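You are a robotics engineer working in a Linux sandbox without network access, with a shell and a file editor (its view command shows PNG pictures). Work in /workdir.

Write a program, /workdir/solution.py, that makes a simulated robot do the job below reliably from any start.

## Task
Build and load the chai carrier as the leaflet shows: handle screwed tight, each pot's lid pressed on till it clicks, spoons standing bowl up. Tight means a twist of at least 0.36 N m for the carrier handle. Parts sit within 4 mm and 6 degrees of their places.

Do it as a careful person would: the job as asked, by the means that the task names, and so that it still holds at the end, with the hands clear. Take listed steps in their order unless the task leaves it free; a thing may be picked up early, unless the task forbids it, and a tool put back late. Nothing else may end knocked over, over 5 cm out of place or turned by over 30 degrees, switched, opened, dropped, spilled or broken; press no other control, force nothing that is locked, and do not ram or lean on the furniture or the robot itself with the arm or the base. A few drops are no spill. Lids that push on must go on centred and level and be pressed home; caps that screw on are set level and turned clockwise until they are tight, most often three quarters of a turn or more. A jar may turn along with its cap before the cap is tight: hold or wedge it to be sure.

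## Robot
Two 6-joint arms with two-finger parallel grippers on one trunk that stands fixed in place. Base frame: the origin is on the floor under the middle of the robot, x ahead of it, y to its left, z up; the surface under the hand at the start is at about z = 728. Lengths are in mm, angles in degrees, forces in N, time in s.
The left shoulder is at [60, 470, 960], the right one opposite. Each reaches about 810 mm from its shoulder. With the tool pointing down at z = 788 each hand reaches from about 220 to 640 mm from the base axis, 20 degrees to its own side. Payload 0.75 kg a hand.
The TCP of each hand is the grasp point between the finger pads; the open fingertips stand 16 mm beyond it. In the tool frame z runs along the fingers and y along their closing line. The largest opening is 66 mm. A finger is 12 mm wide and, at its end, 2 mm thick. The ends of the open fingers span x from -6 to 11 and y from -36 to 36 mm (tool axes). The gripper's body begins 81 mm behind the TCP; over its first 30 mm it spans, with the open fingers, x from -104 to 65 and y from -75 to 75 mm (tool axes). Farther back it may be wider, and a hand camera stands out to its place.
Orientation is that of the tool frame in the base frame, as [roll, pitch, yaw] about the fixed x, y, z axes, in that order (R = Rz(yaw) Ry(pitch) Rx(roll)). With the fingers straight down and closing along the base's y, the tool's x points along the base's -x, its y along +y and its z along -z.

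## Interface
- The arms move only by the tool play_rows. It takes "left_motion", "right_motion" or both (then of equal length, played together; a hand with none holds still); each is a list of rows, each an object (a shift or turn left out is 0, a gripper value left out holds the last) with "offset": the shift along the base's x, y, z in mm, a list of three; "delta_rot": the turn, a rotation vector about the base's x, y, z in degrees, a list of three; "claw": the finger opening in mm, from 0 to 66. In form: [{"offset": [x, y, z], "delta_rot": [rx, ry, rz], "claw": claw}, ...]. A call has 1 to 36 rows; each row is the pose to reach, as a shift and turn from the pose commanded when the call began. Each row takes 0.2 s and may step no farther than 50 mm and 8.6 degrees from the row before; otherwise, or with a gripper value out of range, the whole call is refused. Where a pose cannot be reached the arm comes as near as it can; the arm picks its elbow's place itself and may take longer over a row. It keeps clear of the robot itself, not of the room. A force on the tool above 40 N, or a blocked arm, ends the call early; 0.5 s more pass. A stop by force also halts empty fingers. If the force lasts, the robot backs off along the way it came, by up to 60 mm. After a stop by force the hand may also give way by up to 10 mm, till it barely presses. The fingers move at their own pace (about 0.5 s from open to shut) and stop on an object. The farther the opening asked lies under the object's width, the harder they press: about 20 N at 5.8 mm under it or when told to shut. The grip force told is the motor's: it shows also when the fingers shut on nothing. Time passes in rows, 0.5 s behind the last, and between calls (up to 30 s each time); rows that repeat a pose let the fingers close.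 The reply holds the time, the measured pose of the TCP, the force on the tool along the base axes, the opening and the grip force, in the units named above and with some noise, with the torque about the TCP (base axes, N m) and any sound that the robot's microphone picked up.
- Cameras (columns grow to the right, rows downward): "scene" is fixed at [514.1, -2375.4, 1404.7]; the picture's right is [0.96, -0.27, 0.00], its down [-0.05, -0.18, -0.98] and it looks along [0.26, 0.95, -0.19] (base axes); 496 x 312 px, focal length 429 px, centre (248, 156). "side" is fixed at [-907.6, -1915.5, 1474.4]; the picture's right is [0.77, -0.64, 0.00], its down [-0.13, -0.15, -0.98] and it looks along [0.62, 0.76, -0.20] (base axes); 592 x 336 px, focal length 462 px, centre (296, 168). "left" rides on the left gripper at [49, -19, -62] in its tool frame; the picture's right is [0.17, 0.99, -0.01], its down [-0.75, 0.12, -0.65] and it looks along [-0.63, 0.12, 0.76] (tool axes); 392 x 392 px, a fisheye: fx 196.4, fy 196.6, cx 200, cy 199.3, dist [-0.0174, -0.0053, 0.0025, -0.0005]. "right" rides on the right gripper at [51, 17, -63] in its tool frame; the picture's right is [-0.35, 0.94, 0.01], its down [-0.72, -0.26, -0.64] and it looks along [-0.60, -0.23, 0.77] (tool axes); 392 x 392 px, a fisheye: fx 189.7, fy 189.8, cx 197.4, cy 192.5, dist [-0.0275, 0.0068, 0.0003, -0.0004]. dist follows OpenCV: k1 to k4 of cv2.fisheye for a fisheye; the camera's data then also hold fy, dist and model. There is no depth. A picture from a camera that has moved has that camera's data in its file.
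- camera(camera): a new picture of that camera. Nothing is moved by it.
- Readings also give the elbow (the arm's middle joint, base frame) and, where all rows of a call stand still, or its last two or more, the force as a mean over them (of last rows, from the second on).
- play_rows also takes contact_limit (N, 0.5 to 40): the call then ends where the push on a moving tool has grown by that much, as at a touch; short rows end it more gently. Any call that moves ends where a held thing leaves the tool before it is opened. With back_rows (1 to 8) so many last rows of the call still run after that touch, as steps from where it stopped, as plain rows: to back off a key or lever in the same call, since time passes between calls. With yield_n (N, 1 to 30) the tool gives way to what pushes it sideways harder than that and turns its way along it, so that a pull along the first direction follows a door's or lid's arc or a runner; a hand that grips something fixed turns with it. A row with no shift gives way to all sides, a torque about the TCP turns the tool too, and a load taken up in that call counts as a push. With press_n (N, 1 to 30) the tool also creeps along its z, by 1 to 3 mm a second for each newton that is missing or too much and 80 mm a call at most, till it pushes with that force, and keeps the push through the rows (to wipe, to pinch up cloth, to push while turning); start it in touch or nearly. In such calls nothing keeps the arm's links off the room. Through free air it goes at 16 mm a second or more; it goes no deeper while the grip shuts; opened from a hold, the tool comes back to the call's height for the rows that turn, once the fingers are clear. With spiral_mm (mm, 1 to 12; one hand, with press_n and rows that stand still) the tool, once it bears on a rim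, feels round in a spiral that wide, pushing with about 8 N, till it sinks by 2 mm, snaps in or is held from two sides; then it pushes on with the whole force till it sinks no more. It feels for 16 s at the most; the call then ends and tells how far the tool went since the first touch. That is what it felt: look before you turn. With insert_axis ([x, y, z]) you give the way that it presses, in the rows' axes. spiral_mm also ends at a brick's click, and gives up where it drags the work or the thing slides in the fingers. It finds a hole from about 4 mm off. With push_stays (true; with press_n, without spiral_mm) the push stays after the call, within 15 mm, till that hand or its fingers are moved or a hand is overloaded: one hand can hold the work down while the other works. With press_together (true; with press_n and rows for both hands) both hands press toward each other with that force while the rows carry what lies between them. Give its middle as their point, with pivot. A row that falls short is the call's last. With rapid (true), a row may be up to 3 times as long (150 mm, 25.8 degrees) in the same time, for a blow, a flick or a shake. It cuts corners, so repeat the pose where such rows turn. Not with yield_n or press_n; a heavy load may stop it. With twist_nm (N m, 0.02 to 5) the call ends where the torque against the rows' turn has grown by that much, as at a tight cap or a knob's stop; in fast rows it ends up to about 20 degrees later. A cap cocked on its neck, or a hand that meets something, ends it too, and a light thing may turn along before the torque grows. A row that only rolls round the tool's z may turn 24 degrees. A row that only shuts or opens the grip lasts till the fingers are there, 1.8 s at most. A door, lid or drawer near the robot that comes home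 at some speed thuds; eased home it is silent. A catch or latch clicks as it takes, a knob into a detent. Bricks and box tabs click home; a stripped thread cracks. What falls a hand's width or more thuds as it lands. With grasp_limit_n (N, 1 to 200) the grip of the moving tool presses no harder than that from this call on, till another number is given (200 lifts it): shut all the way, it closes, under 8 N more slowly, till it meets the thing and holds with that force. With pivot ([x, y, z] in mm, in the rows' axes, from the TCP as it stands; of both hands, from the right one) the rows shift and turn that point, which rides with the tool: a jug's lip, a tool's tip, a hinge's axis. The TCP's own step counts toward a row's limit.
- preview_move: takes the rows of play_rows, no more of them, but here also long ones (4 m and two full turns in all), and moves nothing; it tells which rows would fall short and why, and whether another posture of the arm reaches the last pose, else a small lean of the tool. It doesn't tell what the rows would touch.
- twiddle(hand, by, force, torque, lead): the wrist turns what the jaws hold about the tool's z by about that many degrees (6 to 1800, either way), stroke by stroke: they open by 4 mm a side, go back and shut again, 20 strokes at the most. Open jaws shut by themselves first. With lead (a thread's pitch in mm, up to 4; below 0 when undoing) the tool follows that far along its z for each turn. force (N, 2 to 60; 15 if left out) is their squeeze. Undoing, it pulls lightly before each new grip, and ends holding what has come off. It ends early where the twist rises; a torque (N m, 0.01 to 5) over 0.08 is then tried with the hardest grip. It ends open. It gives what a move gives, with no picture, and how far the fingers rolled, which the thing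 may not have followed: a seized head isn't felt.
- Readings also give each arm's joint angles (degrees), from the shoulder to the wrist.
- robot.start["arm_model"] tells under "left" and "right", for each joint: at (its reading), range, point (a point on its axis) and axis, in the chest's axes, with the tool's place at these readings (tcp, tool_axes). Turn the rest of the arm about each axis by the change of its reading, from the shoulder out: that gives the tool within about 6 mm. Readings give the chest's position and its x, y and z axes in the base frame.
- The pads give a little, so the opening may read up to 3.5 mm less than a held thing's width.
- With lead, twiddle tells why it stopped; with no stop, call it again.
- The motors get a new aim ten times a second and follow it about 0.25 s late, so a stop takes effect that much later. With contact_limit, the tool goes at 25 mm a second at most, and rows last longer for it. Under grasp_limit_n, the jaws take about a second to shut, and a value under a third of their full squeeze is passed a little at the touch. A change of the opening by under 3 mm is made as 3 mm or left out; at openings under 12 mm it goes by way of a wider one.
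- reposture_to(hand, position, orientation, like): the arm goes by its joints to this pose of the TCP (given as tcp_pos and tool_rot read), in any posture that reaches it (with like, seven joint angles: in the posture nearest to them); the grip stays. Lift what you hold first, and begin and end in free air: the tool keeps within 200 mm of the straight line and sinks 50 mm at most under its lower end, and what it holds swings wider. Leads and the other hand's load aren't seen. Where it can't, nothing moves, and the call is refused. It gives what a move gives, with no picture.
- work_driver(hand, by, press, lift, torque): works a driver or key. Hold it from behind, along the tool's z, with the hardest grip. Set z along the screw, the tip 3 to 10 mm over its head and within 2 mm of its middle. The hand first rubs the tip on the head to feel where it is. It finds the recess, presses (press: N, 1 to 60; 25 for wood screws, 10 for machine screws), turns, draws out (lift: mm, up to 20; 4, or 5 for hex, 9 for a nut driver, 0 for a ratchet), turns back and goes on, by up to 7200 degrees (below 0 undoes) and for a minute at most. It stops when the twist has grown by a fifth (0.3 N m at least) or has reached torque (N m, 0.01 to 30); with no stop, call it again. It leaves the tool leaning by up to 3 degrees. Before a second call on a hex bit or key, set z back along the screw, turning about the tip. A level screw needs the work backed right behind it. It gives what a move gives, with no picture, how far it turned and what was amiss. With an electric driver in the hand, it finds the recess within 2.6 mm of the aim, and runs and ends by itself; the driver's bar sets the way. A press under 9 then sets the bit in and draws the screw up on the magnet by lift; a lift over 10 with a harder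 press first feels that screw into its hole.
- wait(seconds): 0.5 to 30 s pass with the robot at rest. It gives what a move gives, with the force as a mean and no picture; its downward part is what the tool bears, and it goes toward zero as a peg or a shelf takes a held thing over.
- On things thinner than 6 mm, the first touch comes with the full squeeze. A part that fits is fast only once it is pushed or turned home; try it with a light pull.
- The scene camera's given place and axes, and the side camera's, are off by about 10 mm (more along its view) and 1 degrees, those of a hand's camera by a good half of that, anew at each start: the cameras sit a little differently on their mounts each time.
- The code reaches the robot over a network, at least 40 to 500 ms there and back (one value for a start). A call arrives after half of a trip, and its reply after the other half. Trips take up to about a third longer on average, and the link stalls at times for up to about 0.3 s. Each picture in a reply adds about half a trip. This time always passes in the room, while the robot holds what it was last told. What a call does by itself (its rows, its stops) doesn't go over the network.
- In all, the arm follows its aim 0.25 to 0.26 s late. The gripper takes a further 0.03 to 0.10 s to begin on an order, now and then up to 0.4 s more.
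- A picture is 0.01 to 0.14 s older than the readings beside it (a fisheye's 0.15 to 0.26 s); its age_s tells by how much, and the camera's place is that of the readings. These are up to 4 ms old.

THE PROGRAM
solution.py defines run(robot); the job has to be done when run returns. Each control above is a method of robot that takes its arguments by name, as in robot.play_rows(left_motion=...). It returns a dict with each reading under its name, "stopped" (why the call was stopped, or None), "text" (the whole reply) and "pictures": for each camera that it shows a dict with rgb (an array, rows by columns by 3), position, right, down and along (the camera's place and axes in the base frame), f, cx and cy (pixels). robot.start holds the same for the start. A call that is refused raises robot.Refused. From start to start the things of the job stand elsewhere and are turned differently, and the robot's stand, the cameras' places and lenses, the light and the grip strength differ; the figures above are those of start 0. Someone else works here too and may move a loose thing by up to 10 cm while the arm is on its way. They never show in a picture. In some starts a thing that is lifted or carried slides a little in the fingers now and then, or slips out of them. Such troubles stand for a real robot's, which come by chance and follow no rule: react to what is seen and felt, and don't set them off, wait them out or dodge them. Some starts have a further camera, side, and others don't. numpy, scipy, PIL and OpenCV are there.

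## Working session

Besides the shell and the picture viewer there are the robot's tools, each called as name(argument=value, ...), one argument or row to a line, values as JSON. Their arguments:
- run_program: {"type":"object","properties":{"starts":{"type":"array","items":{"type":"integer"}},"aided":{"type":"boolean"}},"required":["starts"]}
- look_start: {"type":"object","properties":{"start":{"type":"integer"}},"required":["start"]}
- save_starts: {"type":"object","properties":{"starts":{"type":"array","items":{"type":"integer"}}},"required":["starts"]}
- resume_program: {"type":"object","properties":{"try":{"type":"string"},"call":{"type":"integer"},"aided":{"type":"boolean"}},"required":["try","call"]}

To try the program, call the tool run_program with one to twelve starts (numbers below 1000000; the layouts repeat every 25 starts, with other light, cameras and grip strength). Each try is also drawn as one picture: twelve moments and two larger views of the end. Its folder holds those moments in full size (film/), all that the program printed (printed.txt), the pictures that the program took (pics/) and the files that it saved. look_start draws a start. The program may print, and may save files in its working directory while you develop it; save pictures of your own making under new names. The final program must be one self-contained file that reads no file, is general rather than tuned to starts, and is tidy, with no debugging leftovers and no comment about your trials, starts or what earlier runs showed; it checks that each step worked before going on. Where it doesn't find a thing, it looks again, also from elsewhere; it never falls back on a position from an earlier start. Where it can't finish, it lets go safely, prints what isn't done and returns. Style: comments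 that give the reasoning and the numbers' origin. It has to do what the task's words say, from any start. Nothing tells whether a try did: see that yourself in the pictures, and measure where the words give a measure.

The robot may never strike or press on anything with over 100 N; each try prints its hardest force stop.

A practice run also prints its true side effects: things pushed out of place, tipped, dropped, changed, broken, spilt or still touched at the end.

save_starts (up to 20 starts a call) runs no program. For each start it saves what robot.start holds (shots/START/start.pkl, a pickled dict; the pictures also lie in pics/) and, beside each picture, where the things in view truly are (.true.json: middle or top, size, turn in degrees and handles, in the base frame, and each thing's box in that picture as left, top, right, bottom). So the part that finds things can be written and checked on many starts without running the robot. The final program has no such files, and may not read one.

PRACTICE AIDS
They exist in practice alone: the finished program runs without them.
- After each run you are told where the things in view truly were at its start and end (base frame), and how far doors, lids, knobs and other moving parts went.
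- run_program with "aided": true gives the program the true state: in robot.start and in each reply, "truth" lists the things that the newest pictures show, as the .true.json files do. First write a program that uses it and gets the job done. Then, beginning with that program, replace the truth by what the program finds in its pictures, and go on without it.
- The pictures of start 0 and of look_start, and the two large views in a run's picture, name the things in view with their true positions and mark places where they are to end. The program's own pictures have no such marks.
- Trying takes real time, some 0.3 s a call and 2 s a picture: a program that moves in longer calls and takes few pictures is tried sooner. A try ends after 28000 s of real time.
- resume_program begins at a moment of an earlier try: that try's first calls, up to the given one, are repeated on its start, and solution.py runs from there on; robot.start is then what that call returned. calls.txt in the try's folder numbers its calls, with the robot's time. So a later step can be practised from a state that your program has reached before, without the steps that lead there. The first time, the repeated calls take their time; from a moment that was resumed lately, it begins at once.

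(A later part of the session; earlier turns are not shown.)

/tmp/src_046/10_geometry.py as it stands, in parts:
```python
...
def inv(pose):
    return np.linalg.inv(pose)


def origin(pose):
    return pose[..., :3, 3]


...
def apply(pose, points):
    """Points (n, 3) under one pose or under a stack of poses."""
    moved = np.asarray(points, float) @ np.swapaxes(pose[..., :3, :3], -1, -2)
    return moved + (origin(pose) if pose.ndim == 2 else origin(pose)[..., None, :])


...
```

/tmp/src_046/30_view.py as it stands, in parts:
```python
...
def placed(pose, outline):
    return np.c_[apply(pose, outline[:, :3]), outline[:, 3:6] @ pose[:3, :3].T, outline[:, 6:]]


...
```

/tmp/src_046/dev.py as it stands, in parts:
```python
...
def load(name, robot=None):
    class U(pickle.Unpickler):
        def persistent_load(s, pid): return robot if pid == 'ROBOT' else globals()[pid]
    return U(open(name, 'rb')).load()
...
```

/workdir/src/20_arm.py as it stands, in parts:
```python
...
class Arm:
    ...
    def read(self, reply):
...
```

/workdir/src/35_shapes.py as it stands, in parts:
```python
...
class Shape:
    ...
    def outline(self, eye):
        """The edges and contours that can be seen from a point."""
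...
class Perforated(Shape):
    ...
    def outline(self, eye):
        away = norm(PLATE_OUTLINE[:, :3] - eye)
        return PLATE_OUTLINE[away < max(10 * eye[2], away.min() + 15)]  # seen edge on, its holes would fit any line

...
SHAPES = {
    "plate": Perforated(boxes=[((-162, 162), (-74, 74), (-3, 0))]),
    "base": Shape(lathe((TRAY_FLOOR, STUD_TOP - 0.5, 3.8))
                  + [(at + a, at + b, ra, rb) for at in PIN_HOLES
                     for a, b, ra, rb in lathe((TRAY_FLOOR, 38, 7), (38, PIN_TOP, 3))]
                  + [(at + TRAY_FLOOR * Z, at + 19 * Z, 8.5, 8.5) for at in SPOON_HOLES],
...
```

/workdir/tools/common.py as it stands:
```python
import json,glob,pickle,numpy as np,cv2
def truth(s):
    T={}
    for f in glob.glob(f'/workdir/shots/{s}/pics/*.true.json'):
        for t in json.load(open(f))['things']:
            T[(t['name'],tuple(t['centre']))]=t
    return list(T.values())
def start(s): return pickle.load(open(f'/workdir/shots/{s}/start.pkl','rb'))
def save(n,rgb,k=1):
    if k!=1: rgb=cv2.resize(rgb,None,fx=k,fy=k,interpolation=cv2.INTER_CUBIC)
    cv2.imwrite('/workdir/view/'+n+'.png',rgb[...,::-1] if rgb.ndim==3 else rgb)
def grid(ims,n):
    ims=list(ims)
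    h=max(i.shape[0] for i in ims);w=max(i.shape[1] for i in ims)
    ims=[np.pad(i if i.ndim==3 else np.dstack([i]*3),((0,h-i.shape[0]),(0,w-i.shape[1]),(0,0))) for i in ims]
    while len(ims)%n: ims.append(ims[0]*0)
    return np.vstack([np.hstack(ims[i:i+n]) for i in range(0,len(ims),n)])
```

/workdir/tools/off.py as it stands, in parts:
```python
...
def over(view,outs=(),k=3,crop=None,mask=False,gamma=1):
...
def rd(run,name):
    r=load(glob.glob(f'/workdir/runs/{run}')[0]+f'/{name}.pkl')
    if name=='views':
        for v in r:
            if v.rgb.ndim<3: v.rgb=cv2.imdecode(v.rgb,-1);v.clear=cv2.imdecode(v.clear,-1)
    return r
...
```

View /workdir/view/a.png

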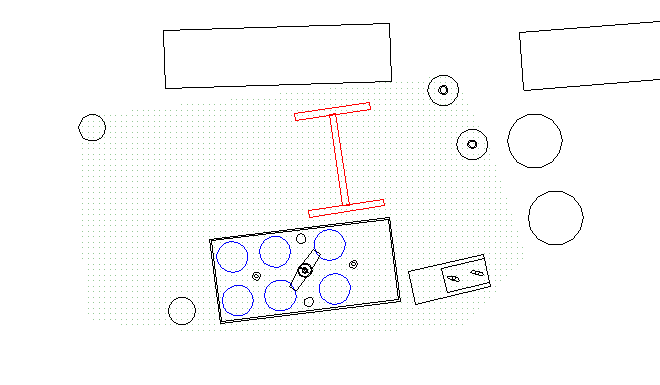

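```bash
cd /workdir/tools && cat ../src/dev.py && sed -n 1,178p ../src/35_shapes.py
```

```text
# ---------------- development only ----------------
import pickle, time, traceback, sys, io
np.set_printoptions(precision=1, suppress=True, linewidth=220)
DEV = {'views': [], 'calls': 0, 'log': [], 'truth': {}, 'clock': 0, 'rec': []}
def _fmt(a): return round(float(a), 2) if isinstance(a, (float, np.floating)) else a
def note(*a): print(f"[{DEV['calls']}/{len(DEV['views'])}]", *map(_fmt, a))
def record(tag, *a): DEV['rec'].append((tag, DEV['calls'], len(DEV['views']), a))
class Spy:
    def __init__(s, robot): s._r = robot; s.start = robot.start; s.Refused = robot.Refused
    def __getattr__(s, name):
        f = getattr(s._r, name)
        def call(**kw):
            r = f(**kw); DEV['calls'] += 1
            DEV.update({k: v for k, v in r.items() if k.endswith(('_tcp_pos', '_grip_force'))})
            if 'truth' in r:
                for t in r['truth']:
                    old = [o for o in DEV['truth'] if o['name'] == t['name'] and all(norm(np.subtract(o['centre'], n['centre'])) > 9 for n in r['truth'] if n['name'] == t['name'])]
                    d = [round(norm(np.subtract(DEV[a + '_tcp_pos'], t['centre']))) for a in ('left', 'right')]
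                    held = any(DEV[a + '_grip_force'] > 5 and k < (130 + 120 * ('slide_carrier' in [f.name for f in traceback.extract_stack()])) for a, k in zip(('left', 'right'), d))
                    if old and not held and not ('spoon' in t['name'] and t['tilt'] < 8 and min(d) < 50) and 'slide_carrier' not in [f.name for f in traceback.extract_stack()] and not DEV.get('quiet') and all(norm(np.subtract(o['centre'], t['centre'])) > 9 for o in DEV['truth'] if o['name'] == t['name']):
                        note('!!MOVED', t['name'], old[0]['centre'], t['centre'], t['tilt'], 'hands', d)
                DEV['truth'] = r['truth']
            DEV['clock'] = r.get('clock', DEV['clock'])
            DEV['log'].append((DEV['calls'], name, kw, {k: v for k, v in r.items() if k not in ('pictures',)}))
            extra = {k: v for k, v in r.items() if not k.startswith(('left_', 'right_', 'chest', 'head', 'left joints', 'right joints')) and k not in ('text', 'truth', 'pictures', 'clock', 'taken', 'stops so far') and v}
            if extra: note('   robot says', extra)
            return r
        return call
_look = Arm.look
def _devlook(self):
    v = _look(self); v.index = len(DEV['views']); v.truth = DEV['truth']; v.call = DEV['calls']; c = copy.copy(v); c.rgb = cv2.imencode('.png', v.rgb)[1]; c.clear = cv2.imencode('.png', v.clear)[1]; DEV['views'].append(c); return v
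Arm.look = _devlook
_follow = Arm.follow
def _devfollow(self, path, **o):
    q0 = self.q.copy(); r = _follow(self, path, **o)
    record('follow', self.side, q0, np.array(path), self.q.copy(), self.aim(), self.sense.copy(), self.command_known, r, getattr(self.held, 'name', None)); return r
Arm.follow = _devfollow
def feel(a): return np.r_[a.reply[a.side + '_wrist_force']], 100 * np.r_[a.reply[a.side + '_torque']], a.width, a.reply[a.side + '_grip_force']
View.__getstate__ = lambda s: {k: v for k, v in s.__dict__.items() if k != 'tone'}
class _P(pickle.Pickler):
    def persistent_id(s, o):
        if isinstance(o, Spy): return 'ROBOT'
        if isinstance(o, type) and globals().get(o.__name__) is o and o.__module__ == Arm.__module__: return o.__name__
def dump(name, obj):
    with open(name, 'wb') as f: _P(f).dump(obj)
def load(name, robot=None):
    class U(pickle.Unpickler):
        def persistent_load(s, pid): return robot if pid == 'ROBOT' else globals()[pid]
    return U(open(name, 'rb')).load()
RESUME = None
DEV['step'] = 0
def checkpoint(room):
    dump(f'ck_{DEV["step"]}.pkl', (DEV['calls'], room)); note('CHECKPOINT', DEV['step'], 'clock', DEV['clock']); DEV['step'] += 1
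    if DEV['step'] > DEV.get('last', 99): raise SystemExit
def resume(robot, room, steps):
    if not RESUME: return room, steps
    DEV['calls'], room = load(f'/workdir/runs/{RESUME[0]}/ck_{RESUME[1]}.pkl', robot); DEV['step'] = RESUME[1] + 1
    if isinstance(room, tuple): room = room[0]; room.homes = {'rest': room.rest_home, 'base': room.base_home}; room.wanted = dict(STOCK, rest=1); room.in_work = None
    for t in room.things: t.shape = SHAPES[t.kind]
    room.arms[1].partner, room.arms[0].partner = room.arms
    return room, steps[DEV['step']:]
def rel(name, spot=None):
    "true pose relative to the base"
    b = true('base')
    if not b: return None
    b = b[0]; B = shift([*b['centre'][:2], b['foot_top_z'][0]]) @ turn(2, wrap(b['yaw'] + 90, 180) - 90)
    r = [(apply(inv(B), t['centre'])[:2], t['foot_top_z'][0] - b['foot_top_z'][0], t['tilt']) for t in true(name) if t['name'].endswith(name)]
    return [x for x in r if spot is None or norm(x[0] - np.array(spot)[:2]) < 30]
def stock_errors(room):
    out = []
    for t in room.things:
        T = [x for x in DEV['truth'] if x['name'].endswith(t.kind) and (t.name == t.kind or t.name.split()[0] in x['name'])]
        e = min([norm((t.middle - x['centre'])[:2]) for x in T], default=0)
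        if e > 10: out.append((t.name, t.middle, round(e)))
    return out
def true(name): return [t for t in DEV['truth'] if name in t['name']]
def tsay(name): return [(t['centre'], t['yaw'], t['tilt']) for t in true(name)]
_run = run
def run(robot):
    t0 = time.time(); DEV['truth'] = robot.start.get('truth', {})
    if RESUME: Room.__init__ = lambda *a: None
    try: _run(Spy(robot))
    except SystemExit: pass
    except Exception: print(traceback.format_exc())
    finally:
        dump('views.pkl', DEV['views']); dump('log.pkl', DEV['log']); dump('rec.pkl', DEV['rec'])
        import resource; print('real', round(time.time() - t0), 'MB', resource.getrusage(0).ru_maxrss // 1000, 'cpu', round(time.process_time())); print(' ' * 3000)
# --------------------------------------------------------------------------------------
# The parts. All sizes were measured in close pictures of the hand cameras.
# --------------------------------------------------------------------------------------
def spheres(points, radius):
    return np.c_[points, np.broadcast_to(radius, len(points))]


def rod(a, b, radius, spacing):
    return spheres(np.linspace(a, b, int(norm(np.subtract(b, a)) / spacing) + 2), radius)


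@functools.lru_cache(maxsize=200)
def hull_faces(corners):
    return np.unique(ConvexHull(np.reshape(corners, (-1, 3))).equations.round(4), axis=0)


def faces_of(piece):
    return hull_faces(tuple(piece.ravel().tolist()))


def lathe(*sections):
    """Cones on the z axis from (bottom, top, radius) or (bottom, top, radius, top radius)."""
    return [(s[0] * Z, s[1] * Z, s[2], s[-1]) for s in sections]


class Shape:
    """A solid of cones, boxes and ovals in its own axes, with z = 0 at its foot. It gives
    its outline for the cameras, convex pieces for when it is carried, and spheres for when
    it is in the way."""

    def __init__(self, cones=(), boxes=(), ovals=(), lines=(), spacing=4.0, see_through=False):
        self.cones, self.ovals, self.spacing, self.see_through = cones, ovals, spacing, see_through
        self.pieces, lines, balls = [], list(lines), []
        ends = [(*point, radius) for a, b, ra, rb in cones for point, radius in ((a, ra), (b, rb))]
        for a, b, ra, rb in cones:
            rims = [(frame(point, b - a, Y), radius) for point, radius in ((a, ra), (b, rb))]
            self.pieces.append(np.vstack([placed(at, ring(0, r, 14))[:, :3] for at, r in rims]))
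            for at, r in rims:
                balls += [spheres(placed(at, ring(0, k * r, int(k * r * 0.7) + 3))[:, :3], 0.3) for k in (1, 0.6)]
                if not see_through and ends.count((*origin(at), r)) == 1:  # not a smooth joint
                    lines.append(placed(at, ring(0, r, int(5 * r / spacing) + 6)))
            part = np.linspace(0, 1, int(norm(b - a) / 8) + 3)[1:-1]
            balls.append(spheres(a + np.outer(part, b - a), np.minimum(
                ra + part * (rb - ra), np.minimum(part, 1 - part) * norm(b - a))))
        for xs, ys, zs in boxes:
            corners = box(xs, ys, zs)
            self.pieces.append(corners)
            lines += [edge(a, b, int(norm(b - a) / spacing / 2) + 1)
                      for i, a in enumerate(corners) for b in corners[:i] if np.sum(a != b) == 1]
            balls.append(spheres(box(*[np.linspace(hi, lo, int((hi - lo) / spacing / 2.7) + 1)
                                       for lo, hi in (xs, ys, zs)]), 0.3))
        for centre, radii in ovals:
            self.pieces.append(centre + radii * unit(box(*[(-1, 0, 1)] * 3)))
            balls.append(spheres(self.pieces[-1], 0.5))
        self.lines, self.spheres = np.vstack(lines), np.vstack(balls)
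        self.faces = [faces_of(piece) for piece in self.pieces]
        self.corners = np.vstack(self.pieces)
        self.middle = (self.corners.min(0) + self.corners.max(0)) / 2
        self.size = norm(self.corners - self.middle).max()

    def outline(self, eye):
        """The edges and contours that can be seen from a point."""
        lines = [self.lines]
        for a, b, ra, rb in self.cones:
            at = frame(a, b - a, eye - a)
            away, _, height = apply(inv(at), eye)
            facing = (ra + (rb - ra) * height / norm(b - a)) / away
            if abs(facing) < 0.95:
                for out in heading(np.degrees(np.arccos(facing)) * np.array([1, -1])) @ at[:3, :3].T:
                    lines.append(edge(a + ra * out, b + rb * out, int(norm(b - a) / self.spacing) + 2))
        for centre, radii in self.ovals:
            circle = placed(frame(0 * Z, (eye - centre) / radii, X + Y + Z), ring(0, 1, 30))
            lines.append(np.c_[centre + circle[:, :3] * radii, unit(circle[:, 3:6] * radii), circle[:, 6]])
        lines = np.vstack(lines)
        return lines[~self.hides(lines[:, :3] + 0.3 * unit(eye - lines[:, :3]), eye, -0.1)]

    def hides(self, points, eye, margin):
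        """Which of the points lie behind this solid, grown by a margin."""
        hidden = np.zeros(len(points), bool)
        for faces in [] if self.see_through else self.faces:
            near = points @ faces[:, :3].T + faces[:, 3] - margin
            fall = near - (faces[:, :3] @ eye + faces[:, 3] - margin) + 1e-9
            enters = np.where(fall > 0, near / fall, 0).max(1).clip(0)
            hidden |= enters < np.where(fall < 0, near / fall, 1).min(1).clip(max=1)
        return hidden


# The ring plate and the base have x along their length; the plate has z = 0 on its top.
BIG_HOLES = box((-128, -50, 50, 128), (40, -40), [0])
PIN_HOLES = box((-89, 89), [0], [0])
SPOON_HOLES = box([0], (58, -58), [0])
HOLE_RADIUS = 25.7
PLATE_OUTLINE = np.vstack([ring(c, HOLE_RADIUS, 28) for c in BIG_HOLES]
                          + [ring(c, 3.9, 8) for c in (*PIN_HOLES, 0 * Z)]
                          + [ring(c, 3.4, 8) for c in SPOON_HOLES] + [rectangle(162.2, 74.2, 0)])
# Heights above the table: the plate's top on its wooden rest, and the parts of the carrier.
PLATE_REST, TRAY_FLOOR, PLATE_SEAT, PIN_TOP, STUD_TOP = 19.0, 4.0, 41.0, 48.0, 56.0
LEANING = turn(0, -20)  # a leaflet
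BAR_HEIGHT = 131.2  # the axis of the handle's wooden bar above its socket's mouth


class Perforated(Shape):
    """The ring plate: thin, and things show through its holes."""

    def outline(self, eye):
        away = norm(PLATE_OUTLINE[:, :3] - eye)
        return PLATE_OUTLINE[away < max(10 * eye[2], away.min() + 15)]  # seen edge on, its holes would fit any line

    def hides(self, points, eye, margin):
        crossing = points + (eye - points) * (points[:, 2:] / (points[:, 2:] - eye[2] + 1e-9))
        return ((points[:, 2] * eye[2] < -np.abs(eye[2])) & np.all(np.abs(crossing) < [163, 75, 1], 1)
                & (cdist(crossing, BIG_HOLES).min(1) > HOLE_RADIUS - margin))


SHAPES = {
    "plate": Perforated(boxes=[((-162, 162), (-74, 74), (-3, 0))]),
    "base": Shape(lathe((TRAY_FLOOR, STUD_TOP - 0.5, 3.8))
                  + [(at + a, at + b, ra, rb) for at in PIN_HOLES
                     for a, b, ra, rb in lathe((TRAY_FLOOR, 38, 7), (38, PIN_TOP, 3))]
                  + [(at + TRAY_FLOOR * Z, at + 19 * Z, 8.5, 8.5) for at in SPOON_HOLES],
                  boxes=[((-165, 165), (-77, 77), (0, 10))]),
    "sleeve": Shape(lathe((0, 34, 11)), lines=[ring(34 * Z, 4.6, 10)], spacing=3),
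    "handle": Shape(lathe((0, 17.5, 12.9), (17.5, 25.5, 12.8, 5), (25.5, BAR_HEIGHT - 9, 5))
                    + [(x0 * X + BAR_HEIGHT * Z, x1 * X + BAR_HEIGHT * Z, r0, r1)
                       for x0, x1, r0, r1 in ((-39.6, 0, 8, 10.8), (0, 39.6, 10.8, 8))]),
    "glass": Shape(lathe((0, 85, 21, 28.5)), spacing=9, see_through=True,
                   lines=[ring(85 * Z, 27.7, 44, RIDGE), ring(7 * Z, 20, 16, RIDGE), ring(1 * Z, 20, 20, RIDGE)]),
    "pot": Shape(lathe((1, 69.3, 24.3)), lines=[ring(69.3 * Z, 22.3, 30)]),
    "lid": Shape(lathe((0, 11, 28), (11, 22, 6), (22, 27, 8))),
    "spoon": Shape(lathe((0, 86, 2.55)), ovals=[(102 * Z, np.array([12, 3.5, 18]))],
                   lines=[ring(0, 2.55, 40)]),  # its tip is small, but counts much
    # Not parts of the carrier: the plate's rest, and the block that the spoons stand in.
    "rest": Shape(boxes=[((-95, -83), (-69, 69), (0, 16)), ((83, 95), (-69, 69), (0, 16)),
                         ((-84, 84), (-6, 6), (0, 6))]),
    "block": Shape(boxes=[((-40, 40), (-22, 22), (6, 36)), ((-100, 40), (-30, 30), (0, 6))], spacing=3),
    # Only in the way: the tiffin's bowls, and the leaflets, which lean back over their feet.
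    "bowl": Shape(lathe((0, 52, 50)), spacing=6),
    "leaflet": Shape(boxes=[((-206, 206), (0, 3), (0, 300))], spacing=9,
                     lines=[placed(inv(LEANING), edge([x, 0, 1], [x, 150, 1], 16)) for x in (-207, 207)]),
}
SHAPES["leaflet"].spheres[:, 3] = 12  # its place is found only roughly
BLOCK_HOLES = box((-22, 22), [0], [6])


class Thing:
    """A part with its pose on the table; while an arm holds it, that arm knows the pose."""

    def __init__(self, name, pose):
        self.name, self.kind = name, name.split()[-1]
        self.shape, self.pose = SHAPES[self.kind], pose
        self.seat = None  # once it is fitted: its pose in the axes of the base

    @property
    def middle(self):
        return apply(self.pose, self.shape.middle)

    @property
    def stands_in_hole(self):
        return self.kind == "spoon" and lean(self.pose) < 20

    def spheres(self):
        return spheres(apply(self.pose, self.shape.spheres[:, :3]), self.shape.spheres[:, 3])

    def takes_up(self, point, margin):
        """Whether it stands on that spot of the table."""
        local = apply(inv(self.pose), np.r_[point[:2], self.middle[2]])
        if self.kind == "base":
            local[2] = TRAY_FLOOR
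        return any(np.all(faces[:, :3] @ local + faces[:, 3] < margin) for faces in self.shape.faces)

    def hides(self, points, eye):
        """Which points it hides from the eye."""
        rays = unit(points - eye)
        if norm(np.cross(rays, self.middle - eye)).min() > self.shape.size:
            return np.zeros(len(points), bool)
        return self.shape.hides(apply(inv(self.pose), points), apply(inv(self.pose), eye), 1.0)
```

```bash
cd /workdir/tools && cat > x.py <<'E'
from off import *
run='048_start167';V=rd(run,'views');R=[(r[0],*r[3]) for r in rd(run,'rec')]
ims=[]
for r in R:
    if r[0]=='hold' and r[2]=='spoon' and r[1] in (129,130,131,132,138,139,141,143):
        v=V[r[1]];pr=[q for q in R if q[0]=='prior' and q[1]==r[1]][0]
        tip=lambda P: apply(P,np.outer([0,20,40,60],Z))
        ims.append(over(v,[tip(r[3]),tip(pr[3])],4,(apply(r[3],30*Z),50)))
save('a',grid(ims,4))
save('b',grid([over(V[i],[],2,mask=True) for i in (129,131)],2))
E
python3 x.py
```

```text
(no output)
```

View /workdir/view/a.png

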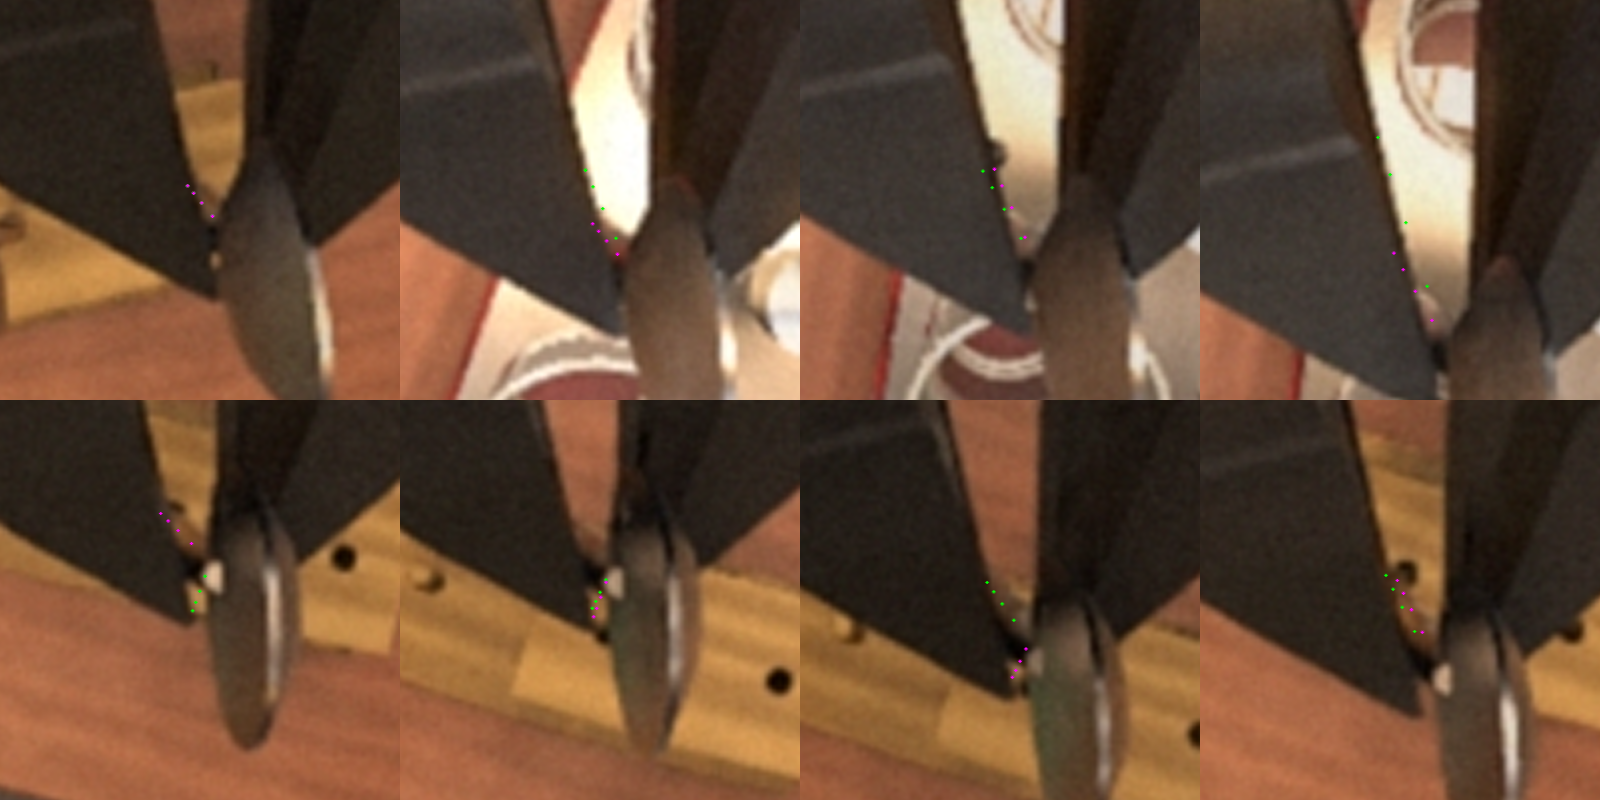

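View /workdir/view/b.png

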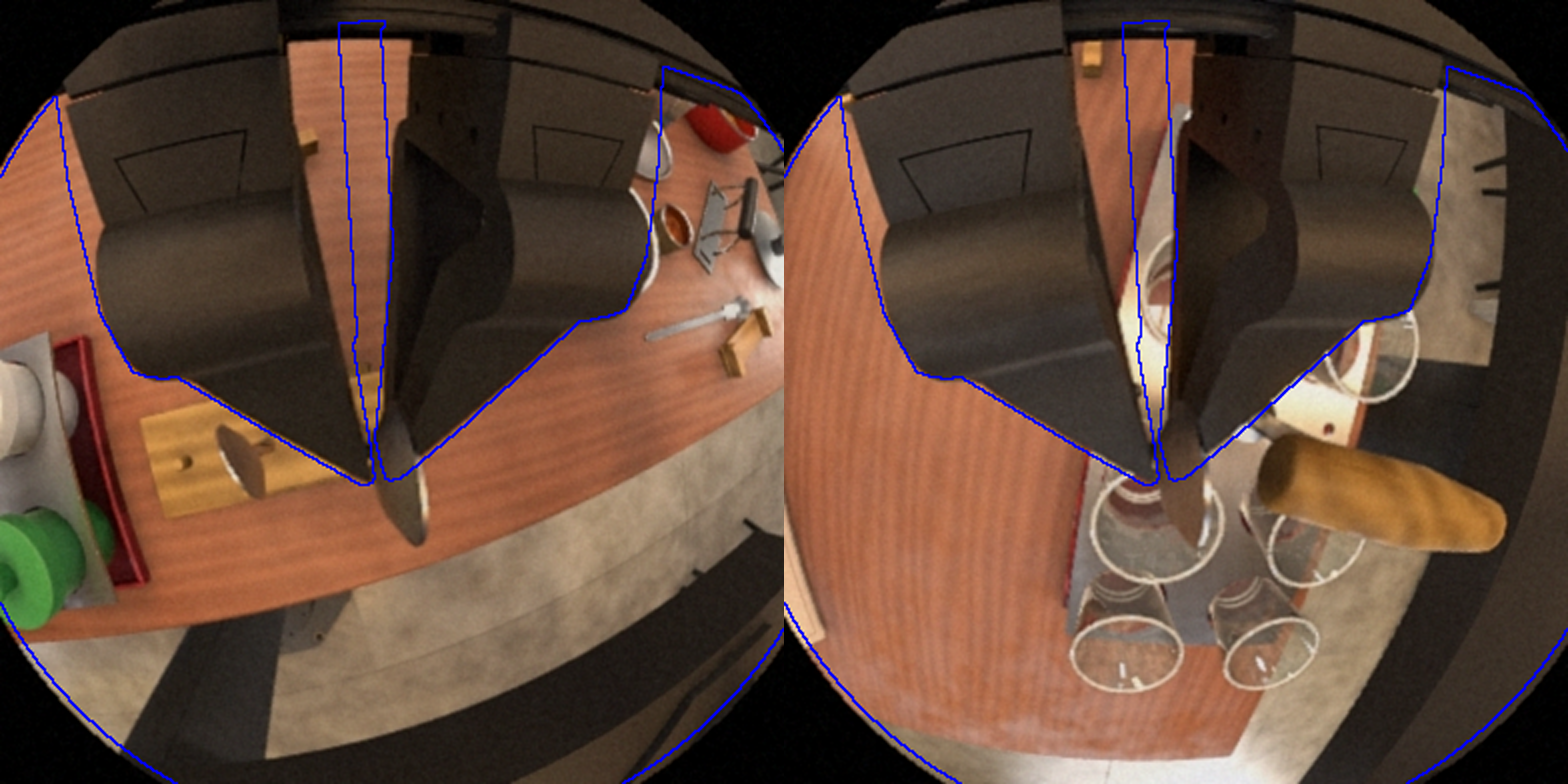

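```bash
cd /workdir/tools && cat > x.py <<'E'
from off import *
import re
for d in sorted(glob.glob('/workdir/runs/04[0-8]*')):
    run=d.split('/')[-1]
    try: R=[(r[0],r[1],*r[3]) for r in rd(run,'rec')]
    except Exception as e: continue
    L=open(d+'/printed.txt').read().split('\n')
    for i,l in enumerate(L):
        if 'PLAN spoon' in l and 'True' in l and 'inf' not in l:
            c=int(l[1:].split('/')[0])
            pr=[r for r in R if r[0]=='prior' and r[1]>c and r[3]=='spoon']
            if not pr: continue
            res=[];holds=[]
            for m in L[i+1:]:
                if 'PLAN' in m: break
                if ' down ' in m: res.append(m.split('down ')[1][0])
                if 'hold spoon' in m:
                    w=m.split('hold spoon')[1];v=w.split('[')[1].split(']')[0].split();holds.append(f"{w.split()[0]}/{w.split()[1]}/{v[4]}")
            log=[x for x in R if x[0]=='follow' and x[1]<=pr[0][1]][-1]
            V=globals().setdefault('VV',{});
            if run not in V: V.clear();V[run]=load(d+'/views.pkl')
            v=V[run][pr[0][2]];ih=inv(v.tool)@pr[0][4];tip=origin(ih);ang=np.degrees(np.arctan2(50-tip[0],tip[2]+62))
            print(run,l.split()[3],l.split()[5],'tip',tip.round(),'ang',round(ang),'az',round(abs(np.degrees(np.arcsin(ih[1,0])))),''.join(res),' '.join(holds[:5]))
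E
python3 x.py
```

```text
046_start0 right 1.51 tip [39.  0. 78.] ang 4 az 0 T 0.93/67/-1.3 0.7/66/0.1
046_start0 right 1.0 tip [30.  0. 82.] ang 8 az 0 FT 0.87/64/-1.5 0.92/64/-0.3 0.87/64/0.8
046_start151 right 1.29 tip [31.  0. 82.] ang 7 az 0 T 0.98/66/-1.2 0.98/66/0.
046_start151 right 0.98 tip [31.  0. 82.] ang 8 az 0 T 0.94/66/-0.4 0.91/66/-0.4
046_start152 right 4.15 tip [60. -0. 60.] ang -5 az 0 T 0.97/65/-1.4 0.95/65/0.1
046_start152 right 0.74 tip [22. -0. 85.] ang 11 az 0 T 0.98/62/-1.2 0.75/61/-0.2
046_start153 right 1.35 tip [39. -0. 80.] ang 4 az 1 FT 0.91/68/-1.1 0.81/69/0.2 0.86/70/0.9
046_start153 right 1.4 tip [31.  0. 82.] ang 7 az 0 T 0.96/70/-0.9 0.9/71/0.
046_start154 right 1.37 tip [30.  0. 82.] ang 8 az 0 T 0.98/63/-0.7 0.88/63/0.1
046_start154 right 1.38 tip [23.  0. 85.] ang 10 az 0 T 1.0/60/-0.5 0.86/64/-0.2
046_start170 right 1.62 tip [30.  0. 81.] ang 8 az 0 T 0.94/63/-0.3 0.86/63/-0.2
046_start170 right 1.47 tip [32.  0. 82.] ang 7 az 0 T 1.0/65/-1. 0.82/65/-0.1
047_start156 right 1.59 tip [39.  0. 78.] ang 4 az 0 T 0.92/62/-0.4 0.92/65/0.2
047_start156 right 1.03 tip [30.  0. 82.] ang 8 az 0 T 0.98/64/-0.5 1.0/64/-0.1
047_start157 right 1.11 tip [13. -0. 87.] ang 14 az 0 T 0.95/65/-0.9 0.81/66/0.7
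047_start157 right 1.58 tip [29.  0. 82.] ang 8 az 0 T 0.72/64/-0.2 0.83/71/-0.6
047_start159 right 1.48 tip [39.  0. 79.] ang 4 az 0 T 0.85/80/-1. 0.9/80/0.3
047_start159 right 0.82 tip [12. -0. 87.] ang 14 az 0 FT 0.88/75/-0.7 0.95/75/0.2 0.78/72/1.1
047_start161 right 2.11 tip [48.  0. 74.] ang 1 az 0 T 0.86/65/-1.5 0.86/65/0.
047_start161 right 1.12 tip [31.  0. 83.] ang 8 az 0  
047_start161 right 1.01 tip [31.  0. 83.] ang 8 az 0 T 0.93/64/-0.5 0.92/64/-0.2
047_start162 right 1.67 tip [47.  0. 73.] ang 1 az 0 T 0.89/65/-0.4 0.88/65/0.3
047_start162 right 0.76 tip [22.  0. 83.] ang 11 az 0 T 0.9/63/-0.4 0.79/63/-0.
047_start63 right 2.66 tip [-41.   0.  75.] ang 34 az 0 T 0.77/13/-0. 0.34/18/7.4
047_start63 right 1.53 tip [30.  0. 82.] ang 8 az 0 FFFFFFFF 1.0/64/-0.2 0.88/64/-0.4 0.94/65/-5.1 0.98/66/-0.1 0.89/66/-0.8
048_start159 right 1.8 tip [39.  0. 78.] ang 4 az 0 FT 0.74/79/-0.7 0.87/83/-0.1 0.86/79/0.6
048_start159 right 0.84 tip [23.  0. 86.] ang 10 az 0 T 0.89/77/-0.7 0.92/77/-0.1
048_start164 right 1.54 tip [40.  0. 79.] ang 4 az 0 T 0.86/79/-0.5 0.83/77/0.2
048_start164 right 0.76 tip [25.  0. 86.] ang 10 az 0 T 0.79/48/6.1 0.86/74/-7.9 0.91/75/0.
048_start165 right 2.0 tip [38.  0. 78.] ang 5 az 0 T 0.96/74/-1. 0.88/72/0.2
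048_start165 right 0.97 tip [32.  0. 81.] ang 7 az 0 T 0.94/72/-0.9 0.91/72/-0.4
048_start167 right 3.34 tip [-48.  -0.  66.] ang 37 az 0 F 0.28/13/18.1 0.53/27/-9.1 0.65/23/-0. 0.44/31/-19.5
048_start167 right 4.09 tip [-48.   0.  68.] ang 37 az 0  0.54/31/16.5 0.49/19/-1.5 0.28/18/-0. 0.73/24/-16.3 0.63/19/-3.2
048_start167 right 10.22 tip [-40.   0.  65.] ang 35 az 89 F 0.97/32/-2.5 0.76/29/0.5 0.6/39/-13.6 0.66/34/5.9
048_start168 right 3.12 tip [59. -0. 61.] ang -4 az 0 FT 0.95/66/-0.2 0.91/66/0.1 0.82/66/0.4
048_start168 right 1.18 tip [34.  0. 82.] ang 6 az 1 T 1.0/65/-1.2 0.88/65/-0.3
048_start169 right 1.35 tip [30.  0. 81.] ang 8 az 0 T 0.92/63/-1.2 0.86/62/0.2
048_start169 right 1.24 tip [22.  0. 85.] ang 11 az 0 T 0.94/64/-0.6 0.98/64/-0.2
048_start63 right 4.6 tip [-42.   0.  73.] ang 34 az 0 T 0.77/13/-0.1 0.92/12/-0.2
048_start63 right 1.53 tip [33.  0. 82.] ang 7 az 0 T 0.98/65/0.8 0.94/64/-0.2
```

```bash
cd /workdir/tools && cat > x.py <<'E'
from off import *
ims=[]
for run,idx in (('048_start167',(129,130,138)),('048_start63',None),('047_start63',None),('048_start169',None)):
  V=rd(run,'views');R=[(r[0],*r[3]) for r in rd(run,'rec')]
  P=[r for r in R if r[0]=='prior' and r[2]=='spoon']
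  P=[r for r in P if r[1] in idx] if idx else P[:2 if '63' in run else 1]
  for r in P:
        v=V[r[1]];o=placed(r[3],SHAPES['spoon'].outline(apply(inv(r[3]),v.eye)))
        ims.append(over(v,[o],3,(apply(r[3],90*Z),66),gamma=0.6))
save('a',grid(ims,4))
E
python3 x.py
```

```text
(no output)
```

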